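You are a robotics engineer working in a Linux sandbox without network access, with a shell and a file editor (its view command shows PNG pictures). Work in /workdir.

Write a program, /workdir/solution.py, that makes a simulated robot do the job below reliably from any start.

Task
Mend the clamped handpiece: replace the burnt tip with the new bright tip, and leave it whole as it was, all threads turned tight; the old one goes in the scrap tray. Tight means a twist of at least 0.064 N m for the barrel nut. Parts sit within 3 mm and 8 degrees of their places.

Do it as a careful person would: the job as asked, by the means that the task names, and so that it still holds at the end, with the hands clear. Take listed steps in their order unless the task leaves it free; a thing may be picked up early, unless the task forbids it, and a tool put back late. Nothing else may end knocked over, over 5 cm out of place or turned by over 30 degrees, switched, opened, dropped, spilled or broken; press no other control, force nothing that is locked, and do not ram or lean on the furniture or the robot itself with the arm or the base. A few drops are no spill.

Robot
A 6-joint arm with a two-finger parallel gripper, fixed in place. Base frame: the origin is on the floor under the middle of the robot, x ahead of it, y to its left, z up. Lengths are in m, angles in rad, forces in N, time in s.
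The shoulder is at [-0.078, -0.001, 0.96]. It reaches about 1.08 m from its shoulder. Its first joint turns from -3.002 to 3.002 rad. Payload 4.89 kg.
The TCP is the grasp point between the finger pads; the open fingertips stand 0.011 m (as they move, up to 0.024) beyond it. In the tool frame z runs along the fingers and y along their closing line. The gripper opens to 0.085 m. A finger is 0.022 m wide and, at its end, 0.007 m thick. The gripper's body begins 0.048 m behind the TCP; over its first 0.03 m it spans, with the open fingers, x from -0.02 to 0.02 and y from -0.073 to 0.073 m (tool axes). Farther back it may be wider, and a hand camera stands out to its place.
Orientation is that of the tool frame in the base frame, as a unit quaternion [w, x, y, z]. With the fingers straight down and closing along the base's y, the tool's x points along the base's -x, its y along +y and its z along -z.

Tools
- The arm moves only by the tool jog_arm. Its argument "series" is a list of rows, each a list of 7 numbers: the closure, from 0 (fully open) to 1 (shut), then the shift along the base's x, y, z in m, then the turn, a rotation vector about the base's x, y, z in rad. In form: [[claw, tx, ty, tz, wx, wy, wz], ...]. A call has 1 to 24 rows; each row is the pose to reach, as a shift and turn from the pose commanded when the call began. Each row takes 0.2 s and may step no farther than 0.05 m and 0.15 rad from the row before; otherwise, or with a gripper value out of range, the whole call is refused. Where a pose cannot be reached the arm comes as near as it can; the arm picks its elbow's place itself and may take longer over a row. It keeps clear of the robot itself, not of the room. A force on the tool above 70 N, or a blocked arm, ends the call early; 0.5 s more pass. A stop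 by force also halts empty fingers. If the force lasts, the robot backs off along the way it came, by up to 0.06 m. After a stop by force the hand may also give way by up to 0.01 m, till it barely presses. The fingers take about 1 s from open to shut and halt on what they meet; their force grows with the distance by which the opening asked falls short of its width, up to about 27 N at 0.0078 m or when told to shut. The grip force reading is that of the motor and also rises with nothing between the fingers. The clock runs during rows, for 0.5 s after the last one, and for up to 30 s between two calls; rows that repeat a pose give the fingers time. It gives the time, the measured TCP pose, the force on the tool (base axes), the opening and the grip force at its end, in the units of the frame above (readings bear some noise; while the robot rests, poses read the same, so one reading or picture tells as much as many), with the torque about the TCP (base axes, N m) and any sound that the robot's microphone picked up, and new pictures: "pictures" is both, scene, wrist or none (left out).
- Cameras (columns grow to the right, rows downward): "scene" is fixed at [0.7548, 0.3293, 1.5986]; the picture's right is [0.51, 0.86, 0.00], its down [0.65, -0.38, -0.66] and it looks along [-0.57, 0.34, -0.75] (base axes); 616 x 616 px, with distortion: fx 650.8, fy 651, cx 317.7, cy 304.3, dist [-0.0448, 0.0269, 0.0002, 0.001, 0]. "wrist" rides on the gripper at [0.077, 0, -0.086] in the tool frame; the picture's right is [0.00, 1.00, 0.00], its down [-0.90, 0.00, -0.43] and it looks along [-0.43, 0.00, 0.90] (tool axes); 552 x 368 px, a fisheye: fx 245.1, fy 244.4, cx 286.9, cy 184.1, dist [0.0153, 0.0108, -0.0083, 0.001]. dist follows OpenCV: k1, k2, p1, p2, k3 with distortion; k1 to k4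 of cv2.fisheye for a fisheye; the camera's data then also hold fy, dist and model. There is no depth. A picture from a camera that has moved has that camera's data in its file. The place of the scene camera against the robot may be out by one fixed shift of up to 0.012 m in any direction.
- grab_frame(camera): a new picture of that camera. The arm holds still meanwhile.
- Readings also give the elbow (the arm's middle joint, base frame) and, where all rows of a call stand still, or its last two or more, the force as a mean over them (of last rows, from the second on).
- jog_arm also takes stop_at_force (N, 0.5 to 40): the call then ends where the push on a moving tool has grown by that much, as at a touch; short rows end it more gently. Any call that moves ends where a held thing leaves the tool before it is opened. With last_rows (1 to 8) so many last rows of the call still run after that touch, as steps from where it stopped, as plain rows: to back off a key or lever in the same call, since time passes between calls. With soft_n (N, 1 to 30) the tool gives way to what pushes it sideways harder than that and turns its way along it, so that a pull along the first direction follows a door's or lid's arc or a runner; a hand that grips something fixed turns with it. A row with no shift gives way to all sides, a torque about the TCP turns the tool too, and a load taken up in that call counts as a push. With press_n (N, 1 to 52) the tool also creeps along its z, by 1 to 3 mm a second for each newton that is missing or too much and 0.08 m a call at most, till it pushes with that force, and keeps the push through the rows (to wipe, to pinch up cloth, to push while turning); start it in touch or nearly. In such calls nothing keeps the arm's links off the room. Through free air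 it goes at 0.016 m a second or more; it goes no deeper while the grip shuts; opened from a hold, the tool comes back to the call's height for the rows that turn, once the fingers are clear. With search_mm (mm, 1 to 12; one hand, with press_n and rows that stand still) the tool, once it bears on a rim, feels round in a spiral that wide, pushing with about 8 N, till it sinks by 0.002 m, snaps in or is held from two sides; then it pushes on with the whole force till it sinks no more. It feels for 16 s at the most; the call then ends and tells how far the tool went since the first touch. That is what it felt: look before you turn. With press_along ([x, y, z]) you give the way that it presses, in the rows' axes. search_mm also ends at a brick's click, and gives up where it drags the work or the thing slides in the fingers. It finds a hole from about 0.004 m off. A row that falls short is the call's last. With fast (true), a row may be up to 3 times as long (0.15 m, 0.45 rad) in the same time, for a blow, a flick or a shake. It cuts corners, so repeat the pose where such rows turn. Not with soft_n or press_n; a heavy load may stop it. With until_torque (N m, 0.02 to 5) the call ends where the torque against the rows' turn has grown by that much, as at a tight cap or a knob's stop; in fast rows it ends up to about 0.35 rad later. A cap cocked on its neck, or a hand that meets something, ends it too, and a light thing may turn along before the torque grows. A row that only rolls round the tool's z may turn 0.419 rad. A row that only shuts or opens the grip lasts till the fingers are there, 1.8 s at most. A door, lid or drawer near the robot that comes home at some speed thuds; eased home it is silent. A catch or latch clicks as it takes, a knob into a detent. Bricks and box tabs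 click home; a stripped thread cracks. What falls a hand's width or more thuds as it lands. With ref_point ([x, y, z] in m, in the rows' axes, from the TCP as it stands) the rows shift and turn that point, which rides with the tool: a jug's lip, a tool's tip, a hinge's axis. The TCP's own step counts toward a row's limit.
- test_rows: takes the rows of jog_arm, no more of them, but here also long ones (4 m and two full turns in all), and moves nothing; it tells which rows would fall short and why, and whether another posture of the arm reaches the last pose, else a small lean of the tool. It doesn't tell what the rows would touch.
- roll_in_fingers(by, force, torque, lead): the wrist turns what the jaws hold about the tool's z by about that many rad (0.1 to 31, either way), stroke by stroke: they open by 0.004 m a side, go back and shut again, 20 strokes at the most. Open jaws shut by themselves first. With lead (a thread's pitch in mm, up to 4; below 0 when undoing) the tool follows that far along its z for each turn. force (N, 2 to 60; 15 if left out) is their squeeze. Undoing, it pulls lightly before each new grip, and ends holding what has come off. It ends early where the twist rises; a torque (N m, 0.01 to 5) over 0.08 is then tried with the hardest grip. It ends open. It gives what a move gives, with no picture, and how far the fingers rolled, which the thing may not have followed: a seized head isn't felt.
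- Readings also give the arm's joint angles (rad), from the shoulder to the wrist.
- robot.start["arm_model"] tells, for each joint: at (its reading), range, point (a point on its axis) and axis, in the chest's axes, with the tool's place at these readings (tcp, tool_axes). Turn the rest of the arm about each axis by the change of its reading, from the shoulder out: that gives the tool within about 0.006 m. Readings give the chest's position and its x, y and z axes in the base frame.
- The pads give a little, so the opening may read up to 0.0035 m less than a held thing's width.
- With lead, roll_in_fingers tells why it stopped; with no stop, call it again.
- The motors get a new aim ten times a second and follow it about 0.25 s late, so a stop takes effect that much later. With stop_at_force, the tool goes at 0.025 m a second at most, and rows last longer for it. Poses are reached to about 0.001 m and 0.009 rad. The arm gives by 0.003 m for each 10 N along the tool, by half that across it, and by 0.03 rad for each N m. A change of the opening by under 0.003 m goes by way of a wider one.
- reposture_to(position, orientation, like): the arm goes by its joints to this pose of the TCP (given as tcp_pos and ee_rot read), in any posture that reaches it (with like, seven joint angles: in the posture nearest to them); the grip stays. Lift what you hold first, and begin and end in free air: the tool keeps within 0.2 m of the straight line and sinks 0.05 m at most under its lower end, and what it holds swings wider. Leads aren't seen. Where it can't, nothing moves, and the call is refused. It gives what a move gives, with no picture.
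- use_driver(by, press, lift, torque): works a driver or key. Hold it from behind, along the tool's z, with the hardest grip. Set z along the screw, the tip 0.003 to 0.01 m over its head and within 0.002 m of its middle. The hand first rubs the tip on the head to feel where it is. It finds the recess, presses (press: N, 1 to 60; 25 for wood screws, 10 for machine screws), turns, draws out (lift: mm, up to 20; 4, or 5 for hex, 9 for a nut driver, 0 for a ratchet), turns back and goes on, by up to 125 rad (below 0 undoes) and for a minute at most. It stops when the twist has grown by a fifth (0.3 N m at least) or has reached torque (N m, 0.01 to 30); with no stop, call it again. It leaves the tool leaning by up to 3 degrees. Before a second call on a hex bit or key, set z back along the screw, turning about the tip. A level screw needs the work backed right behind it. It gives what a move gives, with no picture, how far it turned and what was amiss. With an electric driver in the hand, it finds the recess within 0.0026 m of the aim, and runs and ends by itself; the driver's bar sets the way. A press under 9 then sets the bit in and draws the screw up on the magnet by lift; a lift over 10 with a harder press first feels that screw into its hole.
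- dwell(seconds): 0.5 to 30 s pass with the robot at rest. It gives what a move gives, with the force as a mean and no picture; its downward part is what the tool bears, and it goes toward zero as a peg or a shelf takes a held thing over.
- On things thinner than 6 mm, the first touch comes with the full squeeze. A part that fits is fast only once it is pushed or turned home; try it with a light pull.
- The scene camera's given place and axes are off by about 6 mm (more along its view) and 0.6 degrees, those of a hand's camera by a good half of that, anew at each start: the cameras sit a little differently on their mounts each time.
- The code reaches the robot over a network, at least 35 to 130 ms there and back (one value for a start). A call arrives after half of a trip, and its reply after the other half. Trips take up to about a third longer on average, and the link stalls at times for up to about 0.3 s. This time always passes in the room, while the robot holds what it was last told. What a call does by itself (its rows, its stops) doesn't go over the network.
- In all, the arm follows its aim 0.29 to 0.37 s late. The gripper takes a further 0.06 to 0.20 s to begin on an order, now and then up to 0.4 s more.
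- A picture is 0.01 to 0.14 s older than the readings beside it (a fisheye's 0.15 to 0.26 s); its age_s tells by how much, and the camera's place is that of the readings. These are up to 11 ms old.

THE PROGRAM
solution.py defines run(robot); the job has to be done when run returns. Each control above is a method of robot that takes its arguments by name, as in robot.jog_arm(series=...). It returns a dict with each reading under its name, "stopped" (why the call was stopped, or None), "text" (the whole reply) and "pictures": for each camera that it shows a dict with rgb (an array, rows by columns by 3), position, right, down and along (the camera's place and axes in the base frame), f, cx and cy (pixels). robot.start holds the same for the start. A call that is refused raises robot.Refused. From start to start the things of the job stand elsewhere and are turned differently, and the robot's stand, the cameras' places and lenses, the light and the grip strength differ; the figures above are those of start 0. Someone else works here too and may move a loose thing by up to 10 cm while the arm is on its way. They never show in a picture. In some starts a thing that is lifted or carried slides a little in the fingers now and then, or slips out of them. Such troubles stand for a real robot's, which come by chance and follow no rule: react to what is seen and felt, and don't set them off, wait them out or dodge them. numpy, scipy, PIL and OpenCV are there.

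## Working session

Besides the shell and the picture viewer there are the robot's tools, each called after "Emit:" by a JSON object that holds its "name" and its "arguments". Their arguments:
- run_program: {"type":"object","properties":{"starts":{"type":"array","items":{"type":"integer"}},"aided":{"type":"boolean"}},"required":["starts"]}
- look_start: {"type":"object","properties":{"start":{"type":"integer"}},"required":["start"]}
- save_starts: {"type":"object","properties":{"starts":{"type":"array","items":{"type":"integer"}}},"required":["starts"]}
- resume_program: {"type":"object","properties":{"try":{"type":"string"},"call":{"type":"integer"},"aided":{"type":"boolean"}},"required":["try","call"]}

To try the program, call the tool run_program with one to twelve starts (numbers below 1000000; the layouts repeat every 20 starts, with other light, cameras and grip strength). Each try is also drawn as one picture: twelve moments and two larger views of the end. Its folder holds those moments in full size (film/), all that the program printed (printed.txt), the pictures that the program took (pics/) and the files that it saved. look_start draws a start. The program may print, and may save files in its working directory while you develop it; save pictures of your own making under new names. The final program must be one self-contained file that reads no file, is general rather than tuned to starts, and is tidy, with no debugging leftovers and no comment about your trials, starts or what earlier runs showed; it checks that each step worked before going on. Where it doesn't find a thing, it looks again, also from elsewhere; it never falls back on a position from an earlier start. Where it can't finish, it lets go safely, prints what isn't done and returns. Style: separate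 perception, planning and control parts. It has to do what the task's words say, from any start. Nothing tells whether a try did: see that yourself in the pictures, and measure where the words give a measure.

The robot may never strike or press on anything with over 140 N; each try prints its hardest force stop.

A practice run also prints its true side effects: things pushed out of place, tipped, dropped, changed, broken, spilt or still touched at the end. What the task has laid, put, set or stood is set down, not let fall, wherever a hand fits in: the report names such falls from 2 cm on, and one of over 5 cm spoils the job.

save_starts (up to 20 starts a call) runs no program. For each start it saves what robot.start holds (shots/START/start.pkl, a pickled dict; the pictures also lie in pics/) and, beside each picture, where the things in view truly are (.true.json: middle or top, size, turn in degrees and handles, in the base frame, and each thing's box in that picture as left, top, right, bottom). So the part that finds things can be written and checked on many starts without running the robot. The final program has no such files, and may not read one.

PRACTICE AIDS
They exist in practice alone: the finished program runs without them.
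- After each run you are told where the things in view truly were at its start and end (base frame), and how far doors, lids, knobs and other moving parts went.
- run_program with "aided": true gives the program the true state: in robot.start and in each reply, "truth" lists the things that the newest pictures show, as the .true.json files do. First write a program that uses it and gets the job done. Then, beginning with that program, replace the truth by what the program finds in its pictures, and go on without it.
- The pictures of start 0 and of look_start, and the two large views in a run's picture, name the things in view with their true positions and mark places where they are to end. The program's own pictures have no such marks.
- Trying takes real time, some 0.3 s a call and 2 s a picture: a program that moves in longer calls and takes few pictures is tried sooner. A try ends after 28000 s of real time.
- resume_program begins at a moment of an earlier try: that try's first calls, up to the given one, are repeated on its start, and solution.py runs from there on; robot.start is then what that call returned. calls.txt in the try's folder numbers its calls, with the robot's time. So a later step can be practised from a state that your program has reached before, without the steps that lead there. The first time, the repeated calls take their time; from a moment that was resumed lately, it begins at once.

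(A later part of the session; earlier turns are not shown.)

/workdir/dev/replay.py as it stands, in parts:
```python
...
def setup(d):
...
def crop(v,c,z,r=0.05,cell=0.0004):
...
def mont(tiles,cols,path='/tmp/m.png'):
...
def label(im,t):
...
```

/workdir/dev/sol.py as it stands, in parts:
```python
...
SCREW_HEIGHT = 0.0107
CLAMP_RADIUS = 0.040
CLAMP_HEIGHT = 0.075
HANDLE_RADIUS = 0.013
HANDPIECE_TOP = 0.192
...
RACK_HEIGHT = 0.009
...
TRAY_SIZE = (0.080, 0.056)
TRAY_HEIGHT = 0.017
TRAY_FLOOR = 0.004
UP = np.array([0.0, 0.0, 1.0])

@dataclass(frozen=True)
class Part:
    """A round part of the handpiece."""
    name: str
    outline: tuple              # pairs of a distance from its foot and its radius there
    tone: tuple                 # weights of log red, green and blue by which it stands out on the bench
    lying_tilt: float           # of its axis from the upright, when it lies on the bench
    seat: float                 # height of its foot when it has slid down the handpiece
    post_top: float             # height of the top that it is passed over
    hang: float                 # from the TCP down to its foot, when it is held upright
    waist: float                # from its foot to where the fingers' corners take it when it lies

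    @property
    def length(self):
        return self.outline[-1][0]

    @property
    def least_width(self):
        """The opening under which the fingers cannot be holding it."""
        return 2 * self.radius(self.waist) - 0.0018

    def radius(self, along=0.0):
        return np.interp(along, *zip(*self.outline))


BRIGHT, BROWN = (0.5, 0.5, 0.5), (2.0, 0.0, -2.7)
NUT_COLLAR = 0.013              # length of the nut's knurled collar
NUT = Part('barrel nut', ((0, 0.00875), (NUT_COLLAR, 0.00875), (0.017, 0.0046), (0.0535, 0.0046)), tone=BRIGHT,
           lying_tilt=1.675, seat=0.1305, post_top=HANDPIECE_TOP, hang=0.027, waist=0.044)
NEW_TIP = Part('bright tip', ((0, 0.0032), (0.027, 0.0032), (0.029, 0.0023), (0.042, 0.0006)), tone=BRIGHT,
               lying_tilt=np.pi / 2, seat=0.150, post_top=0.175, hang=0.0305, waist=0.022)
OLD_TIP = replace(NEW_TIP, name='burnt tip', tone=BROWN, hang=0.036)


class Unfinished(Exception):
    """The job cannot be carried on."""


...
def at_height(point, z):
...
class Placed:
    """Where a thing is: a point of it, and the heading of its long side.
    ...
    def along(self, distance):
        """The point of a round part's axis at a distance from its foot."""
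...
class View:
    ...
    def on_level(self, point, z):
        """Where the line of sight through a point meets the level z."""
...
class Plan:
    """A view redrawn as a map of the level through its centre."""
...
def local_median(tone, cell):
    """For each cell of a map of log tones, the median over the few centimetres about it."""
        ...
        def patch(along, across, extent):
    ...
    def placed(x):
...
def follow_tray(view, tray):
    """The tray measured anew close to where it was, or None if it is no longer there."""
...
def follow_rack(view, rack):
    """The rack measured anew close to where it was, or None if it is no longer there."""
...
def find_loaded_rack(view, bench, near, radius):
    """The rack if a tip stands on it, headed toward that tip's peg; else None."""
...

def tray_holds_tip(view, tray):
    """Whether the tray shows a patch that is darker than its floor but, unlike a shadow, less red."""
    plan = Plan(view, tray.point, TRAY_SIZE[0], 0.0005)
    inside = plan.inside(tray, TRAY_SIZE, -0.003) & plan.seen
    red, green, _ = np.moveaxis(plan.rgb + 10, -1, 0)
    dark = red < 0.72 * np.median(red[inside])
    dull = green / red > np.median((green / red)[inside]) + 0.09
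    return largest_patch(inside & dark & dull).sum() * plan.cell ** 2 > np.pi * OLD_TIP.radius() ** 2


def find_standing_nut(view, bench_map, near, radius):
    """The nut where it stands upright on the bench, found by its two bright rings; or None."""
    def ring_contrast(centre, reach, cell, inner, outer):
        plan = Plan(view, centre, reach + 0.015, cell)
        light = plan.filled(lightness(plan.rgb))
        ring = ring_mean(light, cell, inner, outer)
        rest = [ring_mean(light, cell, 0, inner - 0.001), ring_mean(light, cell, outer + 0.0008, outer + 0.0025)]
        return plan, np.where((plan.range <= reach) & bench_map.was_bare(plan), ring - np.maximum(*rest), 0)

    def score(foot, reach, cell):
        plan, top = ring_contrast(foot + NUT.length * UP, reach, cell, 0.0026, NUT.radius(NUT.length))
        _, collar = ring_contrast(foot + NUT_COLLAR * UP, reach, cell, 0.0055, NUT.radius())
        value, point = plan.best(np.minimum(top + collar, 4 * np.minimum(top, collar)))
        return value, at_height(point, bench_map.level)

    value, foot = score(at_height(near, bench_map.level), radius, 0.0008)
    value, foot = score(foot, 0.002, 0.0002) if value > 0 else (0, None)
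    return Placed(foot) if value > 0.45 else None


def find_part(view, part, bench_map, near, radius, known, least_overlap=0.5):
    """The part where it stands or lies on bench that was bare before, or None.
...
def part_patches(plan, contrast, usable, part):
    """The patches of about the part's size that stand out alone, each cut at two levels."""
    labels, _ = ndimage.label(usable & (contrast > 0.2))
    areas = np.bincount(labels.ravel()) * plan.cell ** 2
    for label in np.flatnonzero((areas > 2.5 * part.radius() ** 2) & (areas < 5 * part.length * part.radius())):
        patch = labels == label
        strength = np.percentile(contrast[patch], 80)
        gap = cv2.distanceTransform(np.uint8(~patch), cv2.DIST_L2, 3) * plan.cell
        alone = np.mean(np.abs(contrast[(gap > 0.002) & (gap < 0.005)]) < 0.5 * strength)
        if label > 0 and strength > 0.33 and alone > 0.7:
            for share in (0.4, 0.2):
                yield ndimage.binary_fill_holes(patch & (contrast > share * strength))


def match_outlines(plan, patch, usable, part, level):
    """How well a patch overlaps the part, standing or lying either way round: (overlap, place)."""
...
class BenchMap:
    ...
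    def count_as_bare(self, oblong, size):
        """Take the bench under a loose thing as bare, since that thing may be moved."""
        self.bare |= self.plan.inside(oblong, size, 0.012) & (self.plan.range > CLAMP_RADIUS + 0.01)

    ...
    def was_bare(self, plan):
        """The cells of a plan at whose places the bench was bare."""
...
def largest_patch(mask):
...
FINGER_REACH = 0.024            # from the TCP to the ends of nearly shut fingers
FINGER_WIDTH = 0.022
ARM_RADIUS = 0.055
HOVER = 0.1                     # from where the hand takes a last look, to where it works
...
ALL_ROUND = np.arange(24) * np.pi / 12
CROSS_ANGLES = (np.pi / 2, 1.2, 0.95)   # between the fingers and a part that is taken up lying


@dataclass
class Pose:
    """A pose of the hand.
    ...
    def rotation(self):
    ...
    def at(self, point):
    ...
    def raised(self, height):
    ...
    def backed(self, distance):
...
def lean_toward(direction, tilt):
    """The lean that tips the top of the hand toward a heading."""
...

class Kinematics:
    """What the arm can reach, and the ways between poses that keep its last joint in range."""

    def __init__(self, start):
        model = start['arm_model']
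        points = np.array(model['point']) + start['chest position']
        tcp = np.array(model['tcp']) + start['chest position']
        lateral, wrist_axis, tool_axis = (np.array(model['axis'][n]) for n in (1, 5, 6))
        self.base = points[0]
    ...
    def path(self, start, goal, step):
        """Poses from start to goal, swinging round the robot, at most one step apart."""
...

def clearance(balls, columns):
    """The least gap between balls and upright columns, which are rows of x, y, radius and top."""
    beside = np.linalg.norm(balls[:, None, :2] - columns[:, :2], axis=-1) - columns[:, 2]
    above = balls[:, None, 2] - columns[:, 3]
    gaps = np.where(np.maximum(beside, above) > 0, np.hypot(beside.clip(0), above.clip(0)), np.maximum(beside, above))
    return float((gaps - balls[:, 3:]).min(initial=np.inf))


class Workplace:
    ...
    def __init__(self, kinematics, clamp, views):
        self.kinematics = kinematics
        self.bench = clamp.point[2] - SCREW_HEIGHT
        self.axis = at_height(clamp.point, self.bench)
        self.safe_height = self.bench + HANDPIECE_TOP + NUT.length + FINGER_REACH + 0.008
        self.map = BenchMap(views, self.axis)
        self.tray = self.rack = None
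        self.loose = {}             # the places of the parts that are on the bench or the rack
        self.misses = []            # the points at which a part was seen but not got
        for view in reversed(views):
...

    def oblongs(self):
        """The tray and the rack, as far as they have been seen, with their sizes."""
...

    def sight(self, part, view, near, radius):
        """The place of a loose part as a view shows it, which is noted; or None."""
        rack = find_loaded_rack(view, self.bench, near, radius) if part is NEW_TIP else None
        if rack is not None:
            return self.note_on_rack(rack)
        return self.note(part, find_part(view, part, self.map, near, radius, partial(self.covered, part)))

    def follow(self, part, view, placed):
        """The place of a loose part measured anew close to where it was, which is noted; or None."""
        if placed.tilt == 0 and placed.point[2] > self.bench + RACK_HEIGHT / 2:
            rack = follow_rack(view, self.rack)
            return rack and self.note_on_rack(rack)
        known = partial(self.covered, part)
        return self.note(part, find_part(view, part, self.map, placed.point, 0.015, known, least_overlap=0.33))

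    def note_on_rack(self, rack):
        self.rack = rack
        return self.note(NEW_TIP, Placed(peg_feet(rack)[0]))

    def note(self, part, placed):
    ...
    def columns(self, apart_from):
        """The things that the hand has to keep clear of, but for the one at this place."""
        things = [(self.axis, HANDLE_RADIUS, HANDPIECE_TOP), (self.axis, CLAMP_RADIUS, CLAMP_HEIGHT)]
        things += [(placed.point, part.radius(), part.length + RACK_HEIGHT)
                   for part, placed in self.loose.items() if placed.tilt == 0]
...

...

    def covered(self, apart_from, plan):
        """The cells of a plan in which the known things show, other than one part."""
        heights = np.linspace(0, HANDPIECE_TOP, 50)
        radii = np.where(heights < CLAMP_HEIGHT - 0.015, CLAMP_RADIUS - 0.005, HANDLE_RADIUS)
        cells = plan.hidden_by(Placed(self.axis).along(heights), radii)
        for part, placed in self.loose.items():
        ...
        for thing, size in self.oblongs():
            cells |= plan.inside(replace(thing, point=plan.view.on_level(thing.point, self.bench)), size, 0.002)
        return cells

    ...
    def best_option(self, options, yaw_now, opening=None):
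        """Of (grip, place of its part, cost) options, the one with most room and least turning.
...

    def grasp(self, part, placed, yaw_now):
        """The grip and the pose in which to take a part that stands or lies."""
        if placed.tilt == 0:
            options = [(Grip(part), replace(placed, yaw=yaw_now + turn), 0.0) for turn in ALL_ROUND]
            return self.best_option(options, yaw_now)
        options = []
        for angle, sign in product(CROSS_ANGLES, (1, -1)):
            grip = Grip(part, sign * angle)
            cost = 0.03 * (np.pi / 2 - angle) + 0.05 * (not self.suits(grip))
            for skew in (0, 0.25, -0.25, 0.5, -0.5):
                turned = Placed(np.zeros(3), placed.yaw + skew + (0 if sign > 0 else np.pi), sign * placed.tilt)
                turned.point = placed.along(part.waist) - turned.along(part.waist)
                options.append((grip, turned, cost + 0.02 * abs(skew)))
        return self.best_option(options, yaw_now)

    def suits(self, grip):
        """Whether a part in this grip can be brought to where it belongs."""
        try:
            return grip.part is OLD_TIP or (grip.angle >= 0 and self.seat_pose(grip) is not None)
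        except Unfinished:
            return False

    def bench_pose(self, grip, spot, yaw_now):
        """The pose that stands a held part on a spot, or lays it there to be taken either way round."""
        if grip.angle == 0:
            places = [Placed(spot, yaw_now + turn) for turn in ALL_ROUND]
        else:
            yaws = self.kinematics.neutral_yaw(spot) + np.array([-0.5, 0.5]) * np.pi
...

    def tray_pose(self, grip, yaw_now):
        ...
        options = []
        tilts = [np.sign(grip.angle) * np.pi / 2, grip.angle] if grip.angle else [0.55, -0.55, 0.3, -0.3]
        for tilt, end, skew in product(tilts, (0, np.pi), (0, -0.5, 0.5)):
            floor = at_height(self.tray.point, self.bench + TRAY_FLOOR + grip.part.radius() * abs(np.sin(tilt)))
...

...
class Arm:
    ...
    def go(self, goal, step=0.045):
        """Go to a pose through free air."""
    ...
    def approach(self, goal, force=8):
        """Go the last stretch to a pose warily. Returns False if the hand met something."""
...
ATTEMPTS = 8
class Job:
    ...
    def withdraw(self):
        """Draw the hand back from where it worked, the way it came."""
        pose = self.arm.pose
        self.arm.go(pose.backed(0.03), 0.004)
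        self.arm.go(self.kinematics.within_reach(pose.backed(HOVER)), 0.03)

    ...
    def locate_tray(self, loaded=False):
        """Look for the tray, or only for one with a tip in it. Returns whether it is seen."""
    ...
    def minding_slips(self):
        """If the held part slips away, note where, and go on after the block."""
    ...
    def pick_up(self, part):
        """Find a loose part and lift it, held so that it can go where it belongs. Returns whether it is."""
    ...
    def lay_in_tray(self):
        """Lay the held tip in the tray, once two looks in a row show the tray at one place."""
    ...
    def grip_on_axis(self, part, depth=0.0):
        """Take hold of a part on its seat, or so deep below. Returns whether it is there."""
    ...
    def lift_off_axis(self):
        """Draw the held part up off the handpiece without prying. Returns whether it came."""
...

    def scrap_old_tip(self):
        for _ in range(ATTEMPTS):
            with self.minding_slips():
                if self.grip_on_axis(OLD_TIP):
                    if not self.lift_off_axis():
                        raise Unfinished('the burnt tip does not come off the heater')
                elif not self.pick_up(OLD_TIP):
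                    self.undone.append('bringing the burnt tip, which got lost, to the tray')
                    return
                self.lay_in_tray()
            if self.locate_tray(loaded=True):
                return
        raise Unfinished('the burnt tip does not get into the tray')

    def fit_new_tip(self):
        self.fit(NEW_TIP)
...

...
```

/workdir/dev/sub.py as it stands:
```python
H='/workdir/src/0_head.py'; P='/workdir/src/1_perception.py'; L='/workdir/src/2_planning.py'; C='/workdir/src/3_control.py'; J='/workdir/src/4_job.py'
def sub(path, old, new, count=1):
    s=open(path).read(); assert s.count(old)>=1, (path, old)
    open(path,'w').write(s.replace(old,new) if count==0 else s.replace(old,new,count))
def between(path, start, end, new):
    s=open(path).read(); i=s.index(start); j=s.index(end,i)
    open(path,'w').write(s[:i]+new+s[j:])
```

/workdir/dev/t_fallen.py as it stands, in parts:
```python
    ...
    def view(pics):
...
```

```bash
cd /workdir; grep "take_hold>approach\|take_hold>feel\|take_hold>close" runs/034_start21/trace.txt | sed -n '6,30p' | cut -c1-280; echo; grep PIC runs/034_start24/trace.txt | sed -n '16,70p' | awk 'NR%4==1' | cut -c1-270;  grep "take_hold>approach\|take_hold>feel\|take_hold>close" runs/034_start24/trace.txt | cut -c1-250 | sed -n '3,30p'
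```

```text
27 take_nut_off>grip_on_axis>take_hold>close  t45.4 p[0.5701, 0.1897, 0.9132] F[-0.27, 2.1, 0.06] w0.0177 j7 0.005 g42.1 
48 take_nut_off>grip_on_axis>take_hold>approach {'stop_at_force': 8} t261.3 p[0.5694, 0.1894, 0.932] F[0.0, 0.4, 0.6] w0.04 j7 -0.005 g0.1 
49 take_nut_off>grip_on_axis>take_hold>approach {'stop_at_force': 8} t262.6 p[0.5698, 0.1894, 0.9176] F[0.7, 0.4, 0.2] w0.04 j7 0.002 g0.0 
50 take_nut_off>grip_on_axis>take_hold>close>open  t264.3 p[0.5699, 0.1886, 0.9175] F[0.16, 0.01, 0.12] w0.0126 j7 0.0 g0.1 
60 scrap_old_tip>grip_on_axis>take_hold>approach {'stop_at_force': 8} t281.5 p[0.568, 0.1893, 0.9457] F[-0.2, -0.4, -0.5] w0.0287 j7 -0.005 g0.1 
61 scrap_old_tip>grip_on_axis>take_hold>approach>settle {'stop_at_force': 10} t282.4 p[0.57, 0.1893, 0.9454] F[0.6, 0.4, 0.4] w0.0287 j7 0.007 g0.1 
62 scrap_old_tip>grip_on_axis>take_hold>close>open  t284.2 p[0.5699, 0.1895, 0.9455] F[-0.2, 0.51, 0.04] w0.0063 j7 0.007 g8.5 
63 scrap_old_tip>grip_on_axis>take_hold>close>ease>open  t285.5 p[0.5699, 0.1895, 0.9455] F[-0.02, 0.23, -0.03] w0.0101 j7 0.007 g0.1 
64 scrap_old_tip>grip_on_axis>take_hold>close  t287.2 p[0.5699, 0.1896, 0.9454] F[-0.05, 0.25, 0.31] w0.0065 j7 0.007 g41.3 
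92 scrap_old_tip>grip_on_axis>take_hold>approach {'stop_at_force': 8} t335.1 p[0.5697, 0.1912, 0.945] F[-0.2, 0.5, 0.3] w0.0288 j7 0.007 g0.0 
93 scrap_old_tip>grip_on_axis>take_hold>approach>settle {'stop_at_force': 10} t336.0 p[0.5696, 0.1899, 0.946] F[-0.7, -0.2, -0.4] w0.0288 j7 -0.002 g0.1 
94 scrap_old_tip>grip_on_axis>take_hold>approach>settle {'stop_at_force': 10} t336.9 p[0.5702, 0.1888, 0.946] F[0.2, 0.6, 0.5] w0.0288 j7 0.007 g0.2 
95 scrap_old_tip>grip_on_axis>take_hold>close>open  t338.6 p[0.57, 0.1895, 0.9462] F[0.01, 1.23, -0.21] w0.0045 j7 -0.002 g1.2 
108 scrap_old_tip>pick_up>take_up>take_hold>approach {'stop_at_force': 8} t362.1 p[0.5936, 0.1116, 0.7862] F[0.1, 0.1, -0.1] w0.0284 j7 0.635 g0.0 
109 scrap_old_tip>pick_up>take_up>take_hold>approach>settle {'stop_at_force': 10} t363.0 p[0.5935, 0.1101, 0.7873] F[0.8, 0.5, -0.4] w0.0284 j7 0.632 g0.0 
110 scrap_old_tip>pick_up>take_up>take_hold>approach>settle {'stop_at_force': 10} t363.8 p[0.5929, 0.1095, 0.7874] F[-0.7, -0.9, -0.5] w0.0284 j7 0.637 g0.1 
111 scrap_old_tip>pick_up>take_up>take_hold>approach>settle {'stop_at_force': 10} t364.7 p[0.5923, 0.1086, 0.7885] F[0.4, -0.7, 0.1] w0.0284 j7 0.637 g0.1 
112 scrap_old_tip>pick_up>take_up>take_hold>approach>settle {'stop_at_force': 10} t365.6 p[0.5926, 0.1099, 0.787] F[-0.2, -0.1, -0.9] w0.0284 j7 0.632 g0.1 
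113 scrap_old_tip>pick_up>take_up>take_hold>feel_down {'stop_at_force': 2.5} t368.1 p[0.5919, 0.1093, 0.7837] F[0.1, 0.4, 0.6] w0.0284 j7 0.632 g0.0 stopped in row 10: the force on the tool changed by as much as was asked; the commanded pose now lies on the row's line, as far alo
114 scrap_old_tip>pick_up>take_up>take_hold>feel_down {'stop_at_force': 2.5} t369.4 p[0.5919, 0.1093, 0.7837] F[-0.2, 0.0, 0.4] w0.0284 j7 0.632 g0.0 stopped in row 4: the force on the tool changed by as much as was asked; the commanded pose now lies on the row's line, as far alo
116 scrap_old_tip>pick_up>take_up>take_hold>close>open  t371.9 p[0.5921, 0.1087, 0.7847] F[-0.01, -0.07, 0.02] w0.0061 j7 0.63 g6.1 
117 scrap_old_tip>pick_up>take_up>take_hold>close>ease>open  t373.2 p[0.5921, 0.1087, 0.7847] F[-0.13, 0.23, -0.08] w0.0098 j7 0.63 g0.0 
118 scrap_old_tip>pick_up>take_up>take_hold>close  t374.9 p[0.5921, 0.1087, 0.7847] F[-0.03, 0.15, -0.04] w0.006 j7 0.63 g40.7 
152 fit_new_tip>fit>pick_up>take_up>take_hold>approach {'stop_at_force': 8} t425.9 p[0.5274, 0.1113, 0.7992] F[0.2, -0.6, 0.0] w0.029 j7 -0.546 g0.0 
153 fit_new_tip>fit>pick_up>take_up>take_hold>approach>settle {'stop_at_force': 10} t426.7 p[0.5288, 0.1112, 0.7992] F[-0.6, 0.3, -0.8] w0.029 j7 -0.546 g0.1 

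119 scrap_old_tip>pick_up>locate_part>locate>views_about>look_over>look PIC [('bright tip', [0.26, -0.606, 0.79], -77.0, 0), ('barrel nut', [0.29, -0.549, 0.767], -178.0, 96), ('burnt tip', [0.43, -0.686, 0.763], -137.0, 90), ('scrap', [0.385, -0.649, 0.764], 108.0, Non
135 scrap_old_tip>pick_up>locate_part>locate>views_about>look_over>look PIC [('bright tip', [0.26, -0.606, 0.79], -77.0, 0), ('barrel nut', [0.29, -0.549, 0.767], -178.0, 96), ('burnt tip', [0.43, -0.686, 0.763], -137.0, 90), ('scrap', [0.385, -0.649, 0.764], 108.0, Non
150 scrap_old_tip>pick_up>locate_part>locate>views_about>look_over>look PIC [('bright tip', [0.26, -0.606, 0.79], -77.0, 0), ('barrel nut', [0.29, -0.549, 0.767], -178.0, 96), ('burnt tip', [0.43, -0.686, 0.763], -137.0, 90), ('scrap', [0.385, -0.649, 0.764], 108.0, Non
163 scrap_old_tip>pick_up>locate_part>locate>look_over>look PIC [('bright tip', [0.26, -0.606, 0.79], -77.0, 0), ('barrel nut', [0.29, -0.549, 0.767], -178.0, 96), ('burnt tip', [0.43, -0.686, 0.763], -137.0, 90), ('scrap', [0.385, -0.649, 0.764], 108.0, None)]
182 scrap_old_tip>pick_up>take_up>look PIC [('bright tip', [0.26, -0.606, 0.79], -77.0, 0), ('barrel nut', [0.29, -0.549, 0.767], -178.0, 96), ('burnt tip', [0.43, -0.686, 0.763], -137.0, 90), ('scrap', [0.385, -0.649, 0.764], 108.0, None)]
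197 scrap_old_tip>pick_up>take_up>look PIC [('bright tip', [0.26, -0.606, 0.79], -77.0, 0), ('barrel nut', [0.29, -0.549, 0.767], -178.0, 96), ('burnt tip', [0.43, -0.686, 0.763], -137.0, 90), ('scrap', [0.385, -0.649, 0.764], 108.0, None)]
213 scrap_old_tip>pick_up>locate_part>locate>views_about>look_over>look PIC [('bright tip', [0.26, -0.606, 0.79], -77.0, 0), ('barrel nut', [0.29, -0.549, 0.767], -178.0, 96), ('burnt tip', [0.43, -0.686, 0.763], -137.0, 90), ('scrap', [0.385, -0.649, 0.764], 108.0, Non
226 fit_new_tip>fit>pick_up>locate_part>locate>views_about>look_over>look PIC [('bright tip', [0.26, -0.606, 0.79], -77.0, 0), ('barrel nut', [0.29, -0.549, 0.767], -178.0, 96), ('burnt tip', [0.43, -0.686, 0.763], -137.0, 90), ('scrap', [0.385, -0.649, 0.764], 108.0, N
266 fit_new_tip>fit>pick_up>locate_part>locate>views_about>look_over>look PIC [('bright tip', [0.367, -0.579, 0.789], -124.0, 0), ('barrel nut', [0.29, -0.549, 0.767], -178.0, 96), ('burnt tip', [0.43, -0.686, 0.763], -137.0, 90), ('scrap', [0.385, -0.649, 0.764], 108.0
279 debug_look>views_about>look_over>look PIC [('bright tip', [0.367, -0.579, 0.789], -124.0, 0), ('barrel nut', [0.29, -0.549, 0.767], -178.0, 96), ('burnt tip', [0.43, -0.686, 0.763], -137.0, 90), ('scrap', [0.385, -0.649, 0.764], 108.0, None)]
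290 debug_look>look_at_scene PIC [('barrel nut', [0.29, -0.549, 0.767], -178.0, 96), ('burnt tip', [0.43, -0.686, 0.763], -137.0, 90), ('scrap', [0.385, -0.649, 0.764], 108.0, None)]
24 take_nut_off>grip_on_axis>take_hold>approach>settle {'stop_at_force': 10} t41.3 p[0.3908, -0.5706, 0.9115] F[0.1, 0.2, 0.2] w0.0392 j7 -0.002 g0.0 
25 take_nut_off>grip_on_axis>take_hold>approach>settle {'stop_at_force': 10} t42.3 p[0.3908, -0.5706, 0.9116] F[-0.5, -0.5, 0.5] w0.0392 j7 0.003 g0.1 
26 take_nut_off>grip_on_axis>take_hold>approach>settle {'stop_at_force': 10} t43.2 p[0.3907, -0.5696, 0.9122] F[-0.1, 0.2, -0.6] w0.0392 j7 -0.002 g0.2 
27 take_nut_off>grip_on_axis>take_hold>close>open  t44.9 p[0.3903, -0.5698, 0.9123] F[-0.73, -0.17, 0.04] w0.0182 j7 -0.002 g14.4 
28 take_nut_off>grip_on_axis>take_hold>close>ease>open  t47.1 p[0.3903, -0.5698, 0.9123] F[0.02, -0.25, -0.13] w0.0214 j7 -0.002 g0.1 
29 take_nut_off>grip_on_axis>take_hold>close  t48.8 p[0.3903, -0.5698, 0.9123] F[0.0, 0.03, -0.05] w0.0179 j7 -0.002 g29.4 
52 take_nut_off>grip_on_axis>take_hold>approach {'stop_at_force': 8} t263.9 p[0.39, -0.5718, 0.9255] F[-0.1, 0.4, -0.7] w0.0399 j7 0.0 g0.0 
53 take_nut_off>grip_on_axis>take_hold>approach {'stop_at_force': 8} t265.0 p[0.3908, -0.5693, 0.9174] F[0.4, -0.7, 0.7] w0.0399 j7 0.0 g0.0 
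54 take_nut_off>grip_on_axis>take_hold>approach>settle {'stop_at_force': 10} t265.9 p[0.39, -0.5705, 0.9164] F[0.3, 0.2, 0.9] w0.0399 j7 0.002 g0.1 
55 take_nut_off>grip_on_axis>take_hold>close>open  t267.7 p[0.39, -0.5705, 0.9164] F[0.02, -0.02, -0.13] w0.0124 j7 0.002 g0.1 
68 scrap_old_tip>grip_on_axis>take_hold>approach {'stop_at_force': 8} t288.5 p[0.391, -0.5705, 0.9445] F[-0.6, -0.2, -0.3] w0.0289 j7 0.0 g0.1 
69 scrap_old_tip>grip_on_axis>take_hold>approach>settle {'stop_at_force': 10} t289.4 p[0.3899, -0.5709, 0.9443] F[0.6, 0.0, 0.0] w0.0289 j7 -0.002 g0.0 
70 scrap_old_tip>grip_on_axis>take_hold>approach>settle {'stop_at_force': 10} t290.4 p[0.391, -0.5706, 0.9453] F[0.2, -0.1, 0.5] w0.0289 j7 0.003 g0.1 
71 scrap_old_tip>grip_on_axis>take_hold>approach>settle {'stop_at_force': 10} t291.3 p[0.3902, -0.5696, 0.9454] F[0.1, -0.8, 0.5] w0.0289 j7 -0.002 g0.1 
72 scrap_old_tip>grip_on_axis>take_hold>close>open  t293.2 p[0.3902, -0.5696, 0.9453] F[-0.04, 0.13, 0.15] w0.0059 j7 -0.002 g5.9 
73 scrap_old_tip>grip_on_axis>take_hold>close>ease>open  t294.6 p[0.3902, -0.5696, 0.9454] F[-0.36, 0.28, 0.05] w0.0103 j7 -0.002 g0.0 
74 scrap_old_tip>grip_on_axis>take_hold>close  t296.1 p[0.3902, -0.5696, 0.9453] F[-0.07, -0.01, 0.11] w0.0058 j7 -0.002 g29.4 
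102 scrap_old_tip>grip_on_axis>take_hold>approach {'stop_at_force': 8} t346.6 p[0.3924, -0.5717, 0.944] F[-0.1, 0.9, -1.1] w0.0288 j7 0.002 g0.1 
103 scrap_old_tip>grip_on_axis>take_hold>approach>settle {'stop_at_force': 10} t347.6 p[0.3902, -0.5712, 0.9449] F[0.0, -0.1, 0.4] w0.0288 j7 0.0 g0.0 
104 scrap_old_tip>grip_on_axis>take_hold>approach>settle {'stop_at_force': 10} t348.5 p[0.3898, -0.5699, 0.9448] F[0.3, 0.1, -1.5] w0.0288 j7 0.0 g0.1 
105 scrap_old_tip>grip_on_axis>take_hold>approach>settle {'stop_at_force': 10} t349.5 p[0.3911, -0.5699, 0.9447] F[-0.2, 0.1, 1.0] w0.0288 j7 0.002 g0.1 
106 scrap_old_tip>grip_on_axis>take_hold>approach>settle {'stop_at_force': 10} t350.4 p[0.3899, -0.57, 0.9459] F[-1.0, 0.0, -0.3] w0.0288 j7 -0.003 g0.0 
107 scrap_old_tip>grip_on_axis>take_hold>close>open  t352.4 p[0.3899, -0.57, 0.9459] F[-0.31, 0.15, -0.11] w0.0039 j7 -0.003 g0.2 
233 fit_new_tip>fit>pick_up>take_up>take_hold>approach {'stop_at_force': 8} t548.6 p[0.2584, -0.608, 0.7987] F[0.4, -0.4, -0.2] w0.0289 j7 -0.147 g0.2 
234 fit_new_tip>fit>pick_up>take_up>take_hold>approach>settle {'stop_at_force': 10} t549.5 p[0.2591, -0.6065, 0.7988] F[-0.3, -0.8, 0.4] w0.0289 j7 -0.143 g0.1 
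235 fit_new_tip>fit>pick_up>take_up>take_hold>approach>settle {'stop_at_force': 10} t550.5 p[0.2604, -0.6073, 0.7988] F[0.8, 0.5, 0.2] w0.0289 j7 -0.141 g0.0 
236 fit_new_tip>fit>pick_up>take_up>take_hold>approach>settle {'stop_at_force': 10} t551.5 p[0.2602, -0.6064, 0.7979] F[-0.4, 0.3, 0.4] w0.0289 j7 -0.14 g0.1 
237 fit_new_tip>fit>pick_up>take_up>take_hold>close>open  t553.2 p[0.2603, -0.6064, 0.7978] F[0.01, 0.04, -0.04] w0.0064 j7 -0.14 g6.7 
```

```bash
cd /workdir; grep "^\(18[0-9]\|202\) .*take_hold>\(approach\|feel\)" runs/034_start21/trace.txt | cut -c1-230; cat > dev/t_x.py <<'E'
from replay import *
np.set_printoptions(precision=3)
tiles=[]
for d,ns,part in (('runs/034_start21',(194,200),NEW_TIP),('runs/034_start24',(135,163,182,197),OLD_TIP)):
    place,views=setup(d)
    for n in ns:
        w,v,t,l=views[n]; c=np.array(t[part.name]['centre'])
        f=find_part(v,part,place.map,at_height(c,place.bench),0.1,partial(place.covered,part))
        f2=find_part(v,part,place.map,at_height(c,place.bench),0.03,partial(place.covered,part),0.33)
        print(d,n,w[-25:],c,t[part.name]['yaw'],[x and (x.along(0.02),round(np.degrees(x.yaw)),round(x.tilt,2)) for x in (f,f2)])
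        tiles.append(label(np.clip(1.6*crop(v,c,0.763,0.07,0.00035).astype(float),0,255).astype(np.uint8),f'{d[-2:]} {n}'))
mont(tiles,3)
E
python dev/t_x.py
```

```text
182 fit_new_tip>fit>pick_up>take_up>take_hold>approach {'stop_at_force': 8} t479.8 p[0.5058, 0.1289, 0.7946] F[-0.2, 1.3, 1.8] w0.0286 j7 2.25 g0.1 stopped in row 20: the force on the tool changed by as much as was asked; the comm
202 fit_new_tip>fit>pick_up>take_up>take_hold>approach {'stop_at_force': 8} t510.1 p[0.509, 0.1311, 0.7944] F[-1.1, 0.0, 2.0] w0.0286 j7 2.264 g0.1 stopped in row 20: the force on the tool changed by as much as was asked; the comm
runs/034_start21 194 art>locate>look_over>look [0.514 0.139 0.763] 130.0 [(array([0.514, 0.138, 0.763]), 40, 1.57), (array([0.514, 0.138, 0.763]), 40, 1.57)]
runs/034_start21 200 >fit>pick_up>take_up>look [0.514 0.139 0.763] 130.0 [(array([0.515, 0.139, 0.763]), 40, 1.57), (array([0.515, 0.139, 0.763]), 40, 1.57)]
runs/034_start24 135 iews_about>look_over>look [ 0.43  -0.686  0.763] -137.0 [None, None]
runs/034_start24 163 art>locate>look_over>look [ 0.43  -0.686  0.763] -137.0 [None, None]
runs/034_start24 182 _tip>pick_up>take_up>look [ 0.43  -0.686  0.763] -137.0 [None, None]
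runs/034_start24 197 _tip>pick_up>take_up>look [ 0.43  -0.686  0.763] -137.0 [None, (array([ 0.432, -0.689,  0.762]), 313, 1.57)]
```

View /tmp/m.png

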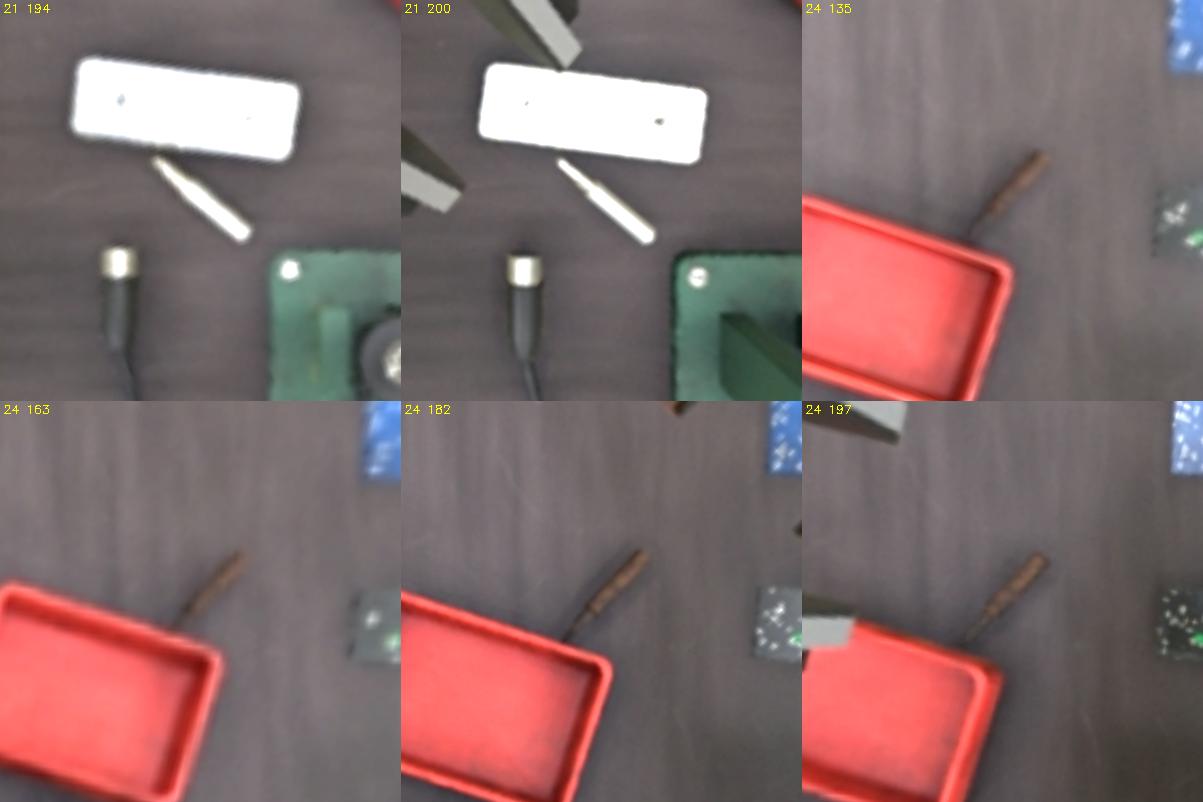

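```bash
cd /workdir; cat > dev/t_x.py <<'E'
from replay import *
np.set_printoptions(precision=3)
tiles=[]
d='runs/034_start24'; part=OLD_TIP
place,views=setup(d)
for n in (135,163,182,197):
    w,v,t,l=views[n]; c=np.array(t[part.name]['centre'])
    plan=Plan(v,at_height(c,place.bench+0.0032),0.06,0.0006)
    unknown=plan.seen&~place.covered(part,plan); bare=unknown&place.map.was_bare(plan)
    tone=cv2.GaussianBlur(np.log(plan.rgb+10)@np.float32(part.tone),(0,0),1.0); tone-=np.median(tone[bare])
    contrast=tone-local_median(tone*bare,plan.cell)
    im=np.uint8(np.clip(100+200*contrast,0,255))[...,None].repeat(3,-1)
    im[~unknown]//=np.uint8([1,3,3]); im[unknown&~bare]//=np.uint8([2,2,1])
    labels,_=ndimage.label(unknown&(contrast>0.2))
    l=labels[100-8:100+8,100-8:100+8]; l=np.bincount(l[l>0]).argmax(); patch=labels==l
    s=np.percentile(contrast[patch],80); gap=cv2.distanceTransform(np.uint8(~patch),cv2.DIST_L2,3)*plan.cell
    print(n,'area',patch.sum()*0.36,'strength',s,'alone',np.mean(np.abs(contrast[(gap>0.002)&(gap<0.005)])<0.5*s),'bare',bare[patch].mean())
    for us in (unknown,bare):
        for p in part_patches(plan,contrast,us,part):
            print('   ',[round(o,2) for o,_ in match_outlines(plan,p,us,part,place.bench)])
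    tiles.append(label(cv2.resize(im,None,fx=1.5,fy=1.5),str(n)))
mont(tiles,4)
E
python dev/t_x.py
```

```text
135 area 529.1999999999999 strength 0.7789230785369874 alone 0.7121925693354265 bare 0.9945578231292517
    [np.float64(0.01), np.float64(0.12), np.float64(0.15)]
    [np.float64(0.03), np.float64(0.13), np.float64(0.16)]
    [np.float64(0.01), np.float64(0.12), np.float64(0.15)]
    [np.float64(0.03), np.float64(0.13), np.float64(0.16)]
163 area 423.35999999999996 strength 0.5949032115936279 alone 0.6757965343767468 bare 0.9897959183673469
182 area 417.96 strength 0.8295898246765137 alone 0.7149581589958159 bare 0.9974160206718347
    [np.float64(0.03), np.float64(0.14), np.float64(0.16)]
    [np.float64(0.04), np.float64(0.15), np.float64(0.17)]
    [np.float64(0.03), np.float64(0.14), np.float64(0.16)]
    [np.float64(0.05), np.float64(0.14), np.float64(0.17)]
197 area 251.28 strength 0.684007453918457 alone 1.0 bare 1.0
    [np.float64(0.25), np.float64(0.72), np.float64(0.72)]
    [np.float64(0.24), np.float64(0.7), np.float64(0.75)]
    [np.float64(0.25), np.float64(0.72), np.float64(0.72)]
    [np.float64(0.24), np.float64(0.71), np.float64(0.75)]
```

View /tmp/m.png

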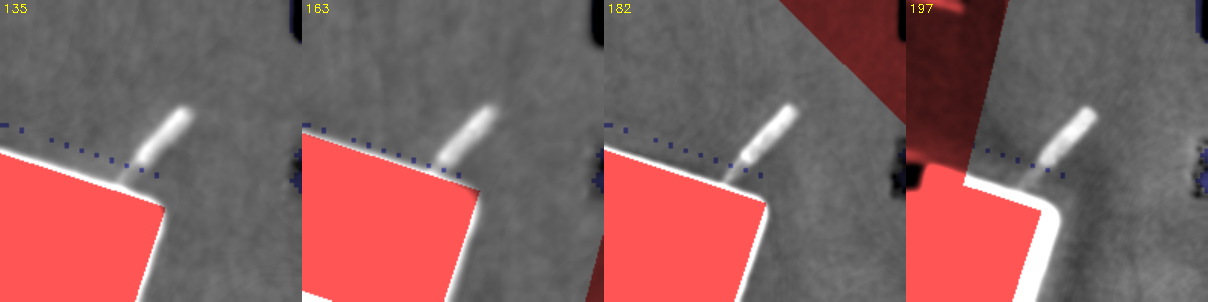

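```bash
cd /workdir; cat > /tmp/e1.py <<'E'
import sys; sys.path.insert(0,'/workdir/dev')
from sub import *
sub(H,'''CLAMP_RADIUS = 0.040
CLAMP_HEIGHT = 0.075
''','''PLATE_SIZE = (0.062, 0.062)     # of the clamp's foot
KNOB_REACH, KNOB_TOP = 0.032, 0.05
JAW_REACH, JAW_TOP = 0.023, 0.075
''')
sub(P,'(self.plan.range > CLAMP_RADIUS + 0.01)','(self.plan.range > 0.8 * PLATE_SIZE[0])')
between(P,'def tray_holds_tip','def find_standing_nut','''def tray_patch(view, tray, part):
    """A plan of the tray's floor, its cells within the rim, and those that a part seems to cover.

    Unlike a shadow, a part is less red than the floor; only the burnt tip is darker as well.
    """
    plan = Plan(view, tray.point - (TRAY_HEIGHT - TRAY_FLOOR) * UP, TRAY_SIZE[0], 0.0005)
    rim = replace(tray, point=view.on_level(tray.point, plan.points[0, 0, 2]))
    inside = plan.inside(rim, TRAY_SIZE, -0.002) & plan.seen
    red, green, _ = np.moveaxis(plan.rgb + 10, -1, 0)
    dark = red < 0.72 * np.median(red[inside])
    dull = green / red > np.median((green / red)[inside]) + (0.09 if part is OLD_TIP else 0.3)
    return plan, inside, largest_patch(inside & dull & (dark == (part is OLD_TIP)))


def tray_holds_tip(view, tray):
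    plan, _, patch = tray_patch(view, tray, OLD_TIP)
    return patch.sum() * plan.cell ** 2 > np.pi * OLD_TIP.radius() ** 2


def find_in_tray(view, tray, part):
    """The part where it stands or lies in the tray, or None."""
    tray = follow_tray(view, tray)
    if tray is None:
        return None
    plan, inside, patch = tray_patch(view, tray, part)
    matches = match_outlines(plan, patch, inside, part, plan.points[0, 0, 2]) if patch.any() else []
    return max([(0.45, None), *matches], key=lambda entry: entry[0])[1]


''')
sub(L,'''CROSS_ANGLES = (np.pi / 2, 1.2, 0.95)   # between the fingers and a part that is taken up lying
''','''CROSS_ANGLES = (np.pi / 2, 1.2, 0.95)   # between the fingers and a part that is taken up lying
LEAN_ANGLES = (0.0, -0.35, 0.35, -0.7)  # the same for one that stands; all but 0 are for tight places
PLAYS = (0.022, 0.011)          # between the open fingers and a part; the second is for tight places
''')
between(L,'@dataclass(frozen=True)\nclass Grip','class Kinematics','''@dataclass(frozen=True)
class Grip:
    """How a part is held: at an angle to the fingers, between their pads or across their ends.

    With a positive angle, the part's foot is on the hand camera's side.
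    """
    part: Part
    angle: float = 0.0
    play: float = PLAYS[0]

    @property
    def crosswise(self):
        return abs(self.angle) in CROSS_ANGLES

    @property
    def thickness(self):
        """Of the part, where the fingers bear on it."""
        return 2 * self.part.radius(self.part.waist if self.crosswise else 0.0)

    @property
    def opening(self):
        """Of the fingers that go about the part."""
        return self.thickness + self.play

    def pose(self, placed):
        """The hand's pose that goes with this place of the part."""
        lean = lean_toward(placed.yaw, self.angle - placed.tilt)
        if not self.crosswise:
            pinch = self.part.hang - PINCH_REACH + FINGER_WIDTH / 2 * abs(np.sin(self.angle))
            return Pose(placed.along(pinch), placed.yaw, lean).backed(PINCH_REACH)
        corner = np.array([-np.sign(self.angle) * FINGER_WIDTH / 2, 0, FINGER_REACH])
        to_axis = np.sign(self.angle) * np.array([np.cos(self.angle), 0, -np.sin(self.angle)])
        waist = Pose(placed.along(self.part.waist), placed.yaw, lean)
        return waist.at(waist.point - waist.rotation.apply(corner + (self.thickness / 2 - 0.0005) * to_axis))


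''')
sub(L,'FINGER_WIDTH = 0.022\n','PINCH_REACH = 0.016             # from the TCP to where the pads bear on a part\nFINGER_WIDTH = 0.022\n')
sub(L,'''def clearance(balls''','''def fingertip_balls(pose, opening):
    """The fingers' last stretch as balls: rows of x, y, z and radius."""
    centres = list(product((-0.007, 0, 0.007), np.array([-1, 1]) * (opening / 2 + 0.0035), (0.008, 0.02)))
    return np.column_stack([pose.point + pose.rotation.apply(centres), np.full(len(centres), 0.004)])


def clearance(balls''')
sub(L,'''        self.bench = clamp.point[2] - SCREW_HEIGHT
''','''        self.clamp = clamp
        self.bench = clamp.point[2] - SCREW_HEIGHT
''')
between(L,'    def sight(self','    def note_on_rack','''    def sight(self, part, view, near, radius):
        """The place of a loose part as a view shows it, which is noted; or None."""
        rack = find_loaded_rack(view, self.bench, near, radius) if part is NEW_TIP else None
        if rack is not None:
            return self.note_on_rack(rack)
        return self.note(part, find_part(view, part, self.map, near, radius, partial(self.covered, part))
                         or self.tray and find_in_tray(view, self.tray, part))

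    def follow(self, part, view, placed):
        """The place of a loose part measured anew close to where it was, which is noted; or None."""
        if placed.tilt == 0 and placed.point[2] > self.bench + RACK_HEIGHT - 0.001:
            rack = follow_rack(view, self.rack)
            return rack and self.note_on_rack(rack)
        if placed.point[2] > self.bench + placed.tilt / np.pi * 2 * part.radius() + TRAY_FLOOR / 2:
            return self.note(part, find_in_tray(view, self.tray, part))
        known = partial(self.covered, part)
        return self.note(part, find_part(view, part, self.map, placed.point, 0.015, known, least_overlap=0.33))

''')
sub(L,'''        things = [(self.axis, HANDLE_RADIUS, HANDPIECE_TOP), (self.axis, CLAMP_RADIUS, CLAMP_HEIGHT)]
''','''        things = [(self.axis, HANDLE_RADIUS, HANDPIECE_TOP), (self.axis, JAW_REACH, JAW_TOP),
                  (self.axis, KNOB_REACH, KNOB_TOP)]
''')
sub(L,'''    def covered(self, apart_from, plan):''','''    def ledges(self):
        """Columns for the low things on which a fingertip might land."""
        plan, columns = self.map.plan, []
        for thing, size in self.oblongs() + [(self.clamp, PLATE_SIZE)]:
            hollow = plan.inside(thing, size, -0.004) & (thing is self.tray)
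            columns += [(x, y, 0.001, thing.point[2]) for x, y, _ in plan.points[plan.inside(thing, size, 0) & ~hollow]]
        return np.array(columns)

    def covered(self, apart_from, plan):''')
sub(L,'''        radii = np.where(heights < CLAMP_HEIGHT - 0.015, CLAMP_RADIUS - 0.005, HANDLE_RADIUS)
''','''        radii = np.select([heights < KNOB_TOP, heights < JAW_TOP], [KNOB_REACH, JAW_REACH], HANDLE_RADIUS)
''')
sub(L,'''            cells |= plan.inside(replace(thing, point=plan.view.on_level(thing.point, self.bench)), size, 0.002)
''','''            top = replace(thing, point=plan.view.on_level(thing.point, self.bench))
            cells |= plan.inside(thing, size, 0.002) | plan.inside(top, size, 0.0045)
''')
between(L,'    def grasp(self','    def suits(self','''    def grasp(self, part, placed, yaw_now):
        """The grip and the pose in which to take a part that stands or lies."""
        ledges, options = self.ledges(), []
        for grip, turned, cost in (self.lying_holds if placed.tilt else standing_holds)(part, placed, yaw_now):
            for play in PLAYS:
                grip = replace(grip, play=play)
                overlap = max(0.002 - clearance(fingertip_balls(grip.pose(turned), grip.opening), ledges), 0)
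                options.append((grip, turned, cost + 2.5 * (PLAYS[0] - play) + 20 * overlap))
        return self.best_option(options, yaw_now)

    def lying_holds(self, part, placed, yaw_now):
        """The ways to take a lying part: (grip, place that the fingers turn it to, cost)."""
        for angle, sign in product(CROSS_ANGLES, (1, -1)):
            grip = Grip(part, sign * angle)
            cost = 0.03 * (np.pi / 2 - angle) + 0.05 * (not self.suits(grip))
            for skew in (0, 0.25, -0.25, 0.5, -0.5):
                turned = Placed(np.zeros(3), placed.yaw + skew + (0 if sign > 0 else np.pi), sign * placed.tilt)
                turned.point = placed.along(part.waist) - turned.along(part.waist)
                yield grip, turned, cost + 0.02 * abs(skew)

''')
sub(L,'''        if grip.angle == 0:
            places = [Placed(spot, yaw_now + turn) for turn in ALL_ROUND]
''','''        if not grip.crosswise:
            places = [Placed(spot, yaw_now + turn) for turn in ALL_ROUND]
''')
sub(L,'''        tilts = [np.sign(grip.angle) * np.pi / 2, grip.angle] if grip.angle else [0.55, -0.55, 0.3, -0.3]
''','''        tilts = [np.pi / 2, -np.pi / 2, grip.angle] if grip.crosswise else [0.55, -0.55, 0.3, -0.3]
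        tilts = [tilt for tilt in tilts if tilt * grip.angle >= 0]
''')
sub(J,'''        if grip.angle == 0:
            about_it = arm.approach(pose)
''','''        if not grip.crosswise:
            about_it = arm.approach(pose)
''')
sub(J,'''        """Draw the hand back from where it worked, the way it came."""
        pose = self.arm.pose
        self.arm.go(pose.backed(0.03), 0.004)
''','''        """Draw the hand back from where it worked, the way it came; what it holds is first lifted."""
        pose = self.arm.pose
        self.arm.go(pose.raised(0.03) if self.arm.grip else pose.backed(0.03), 0.004)
''')
between(J,'    def scrap_old_tip','    def fit_new_tip','''    def scrap_old_tip(self):
        for _ in range(ATTEMPTS):
            with self.minding_slips():
                if self.grip_on_axis(OLD_TIP):
                    if not self.lift_off_axis():
                        raise Unfinished('the burnt tip does not come off the heater')
                elif not self.pick_up(OLD_TIP):
                    break
                self.lay_in_tray()
                if self.locate_tray(loaded=True):
                    return
        if not self.locate_tray(loaded=True):
            self.undone.append('bringing the burnt tip, which got lost, to the tray')

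''')
E
python /tmp/e1.py; grep -n "CLAMP_" src/*.py
```

```text
(no output)
```

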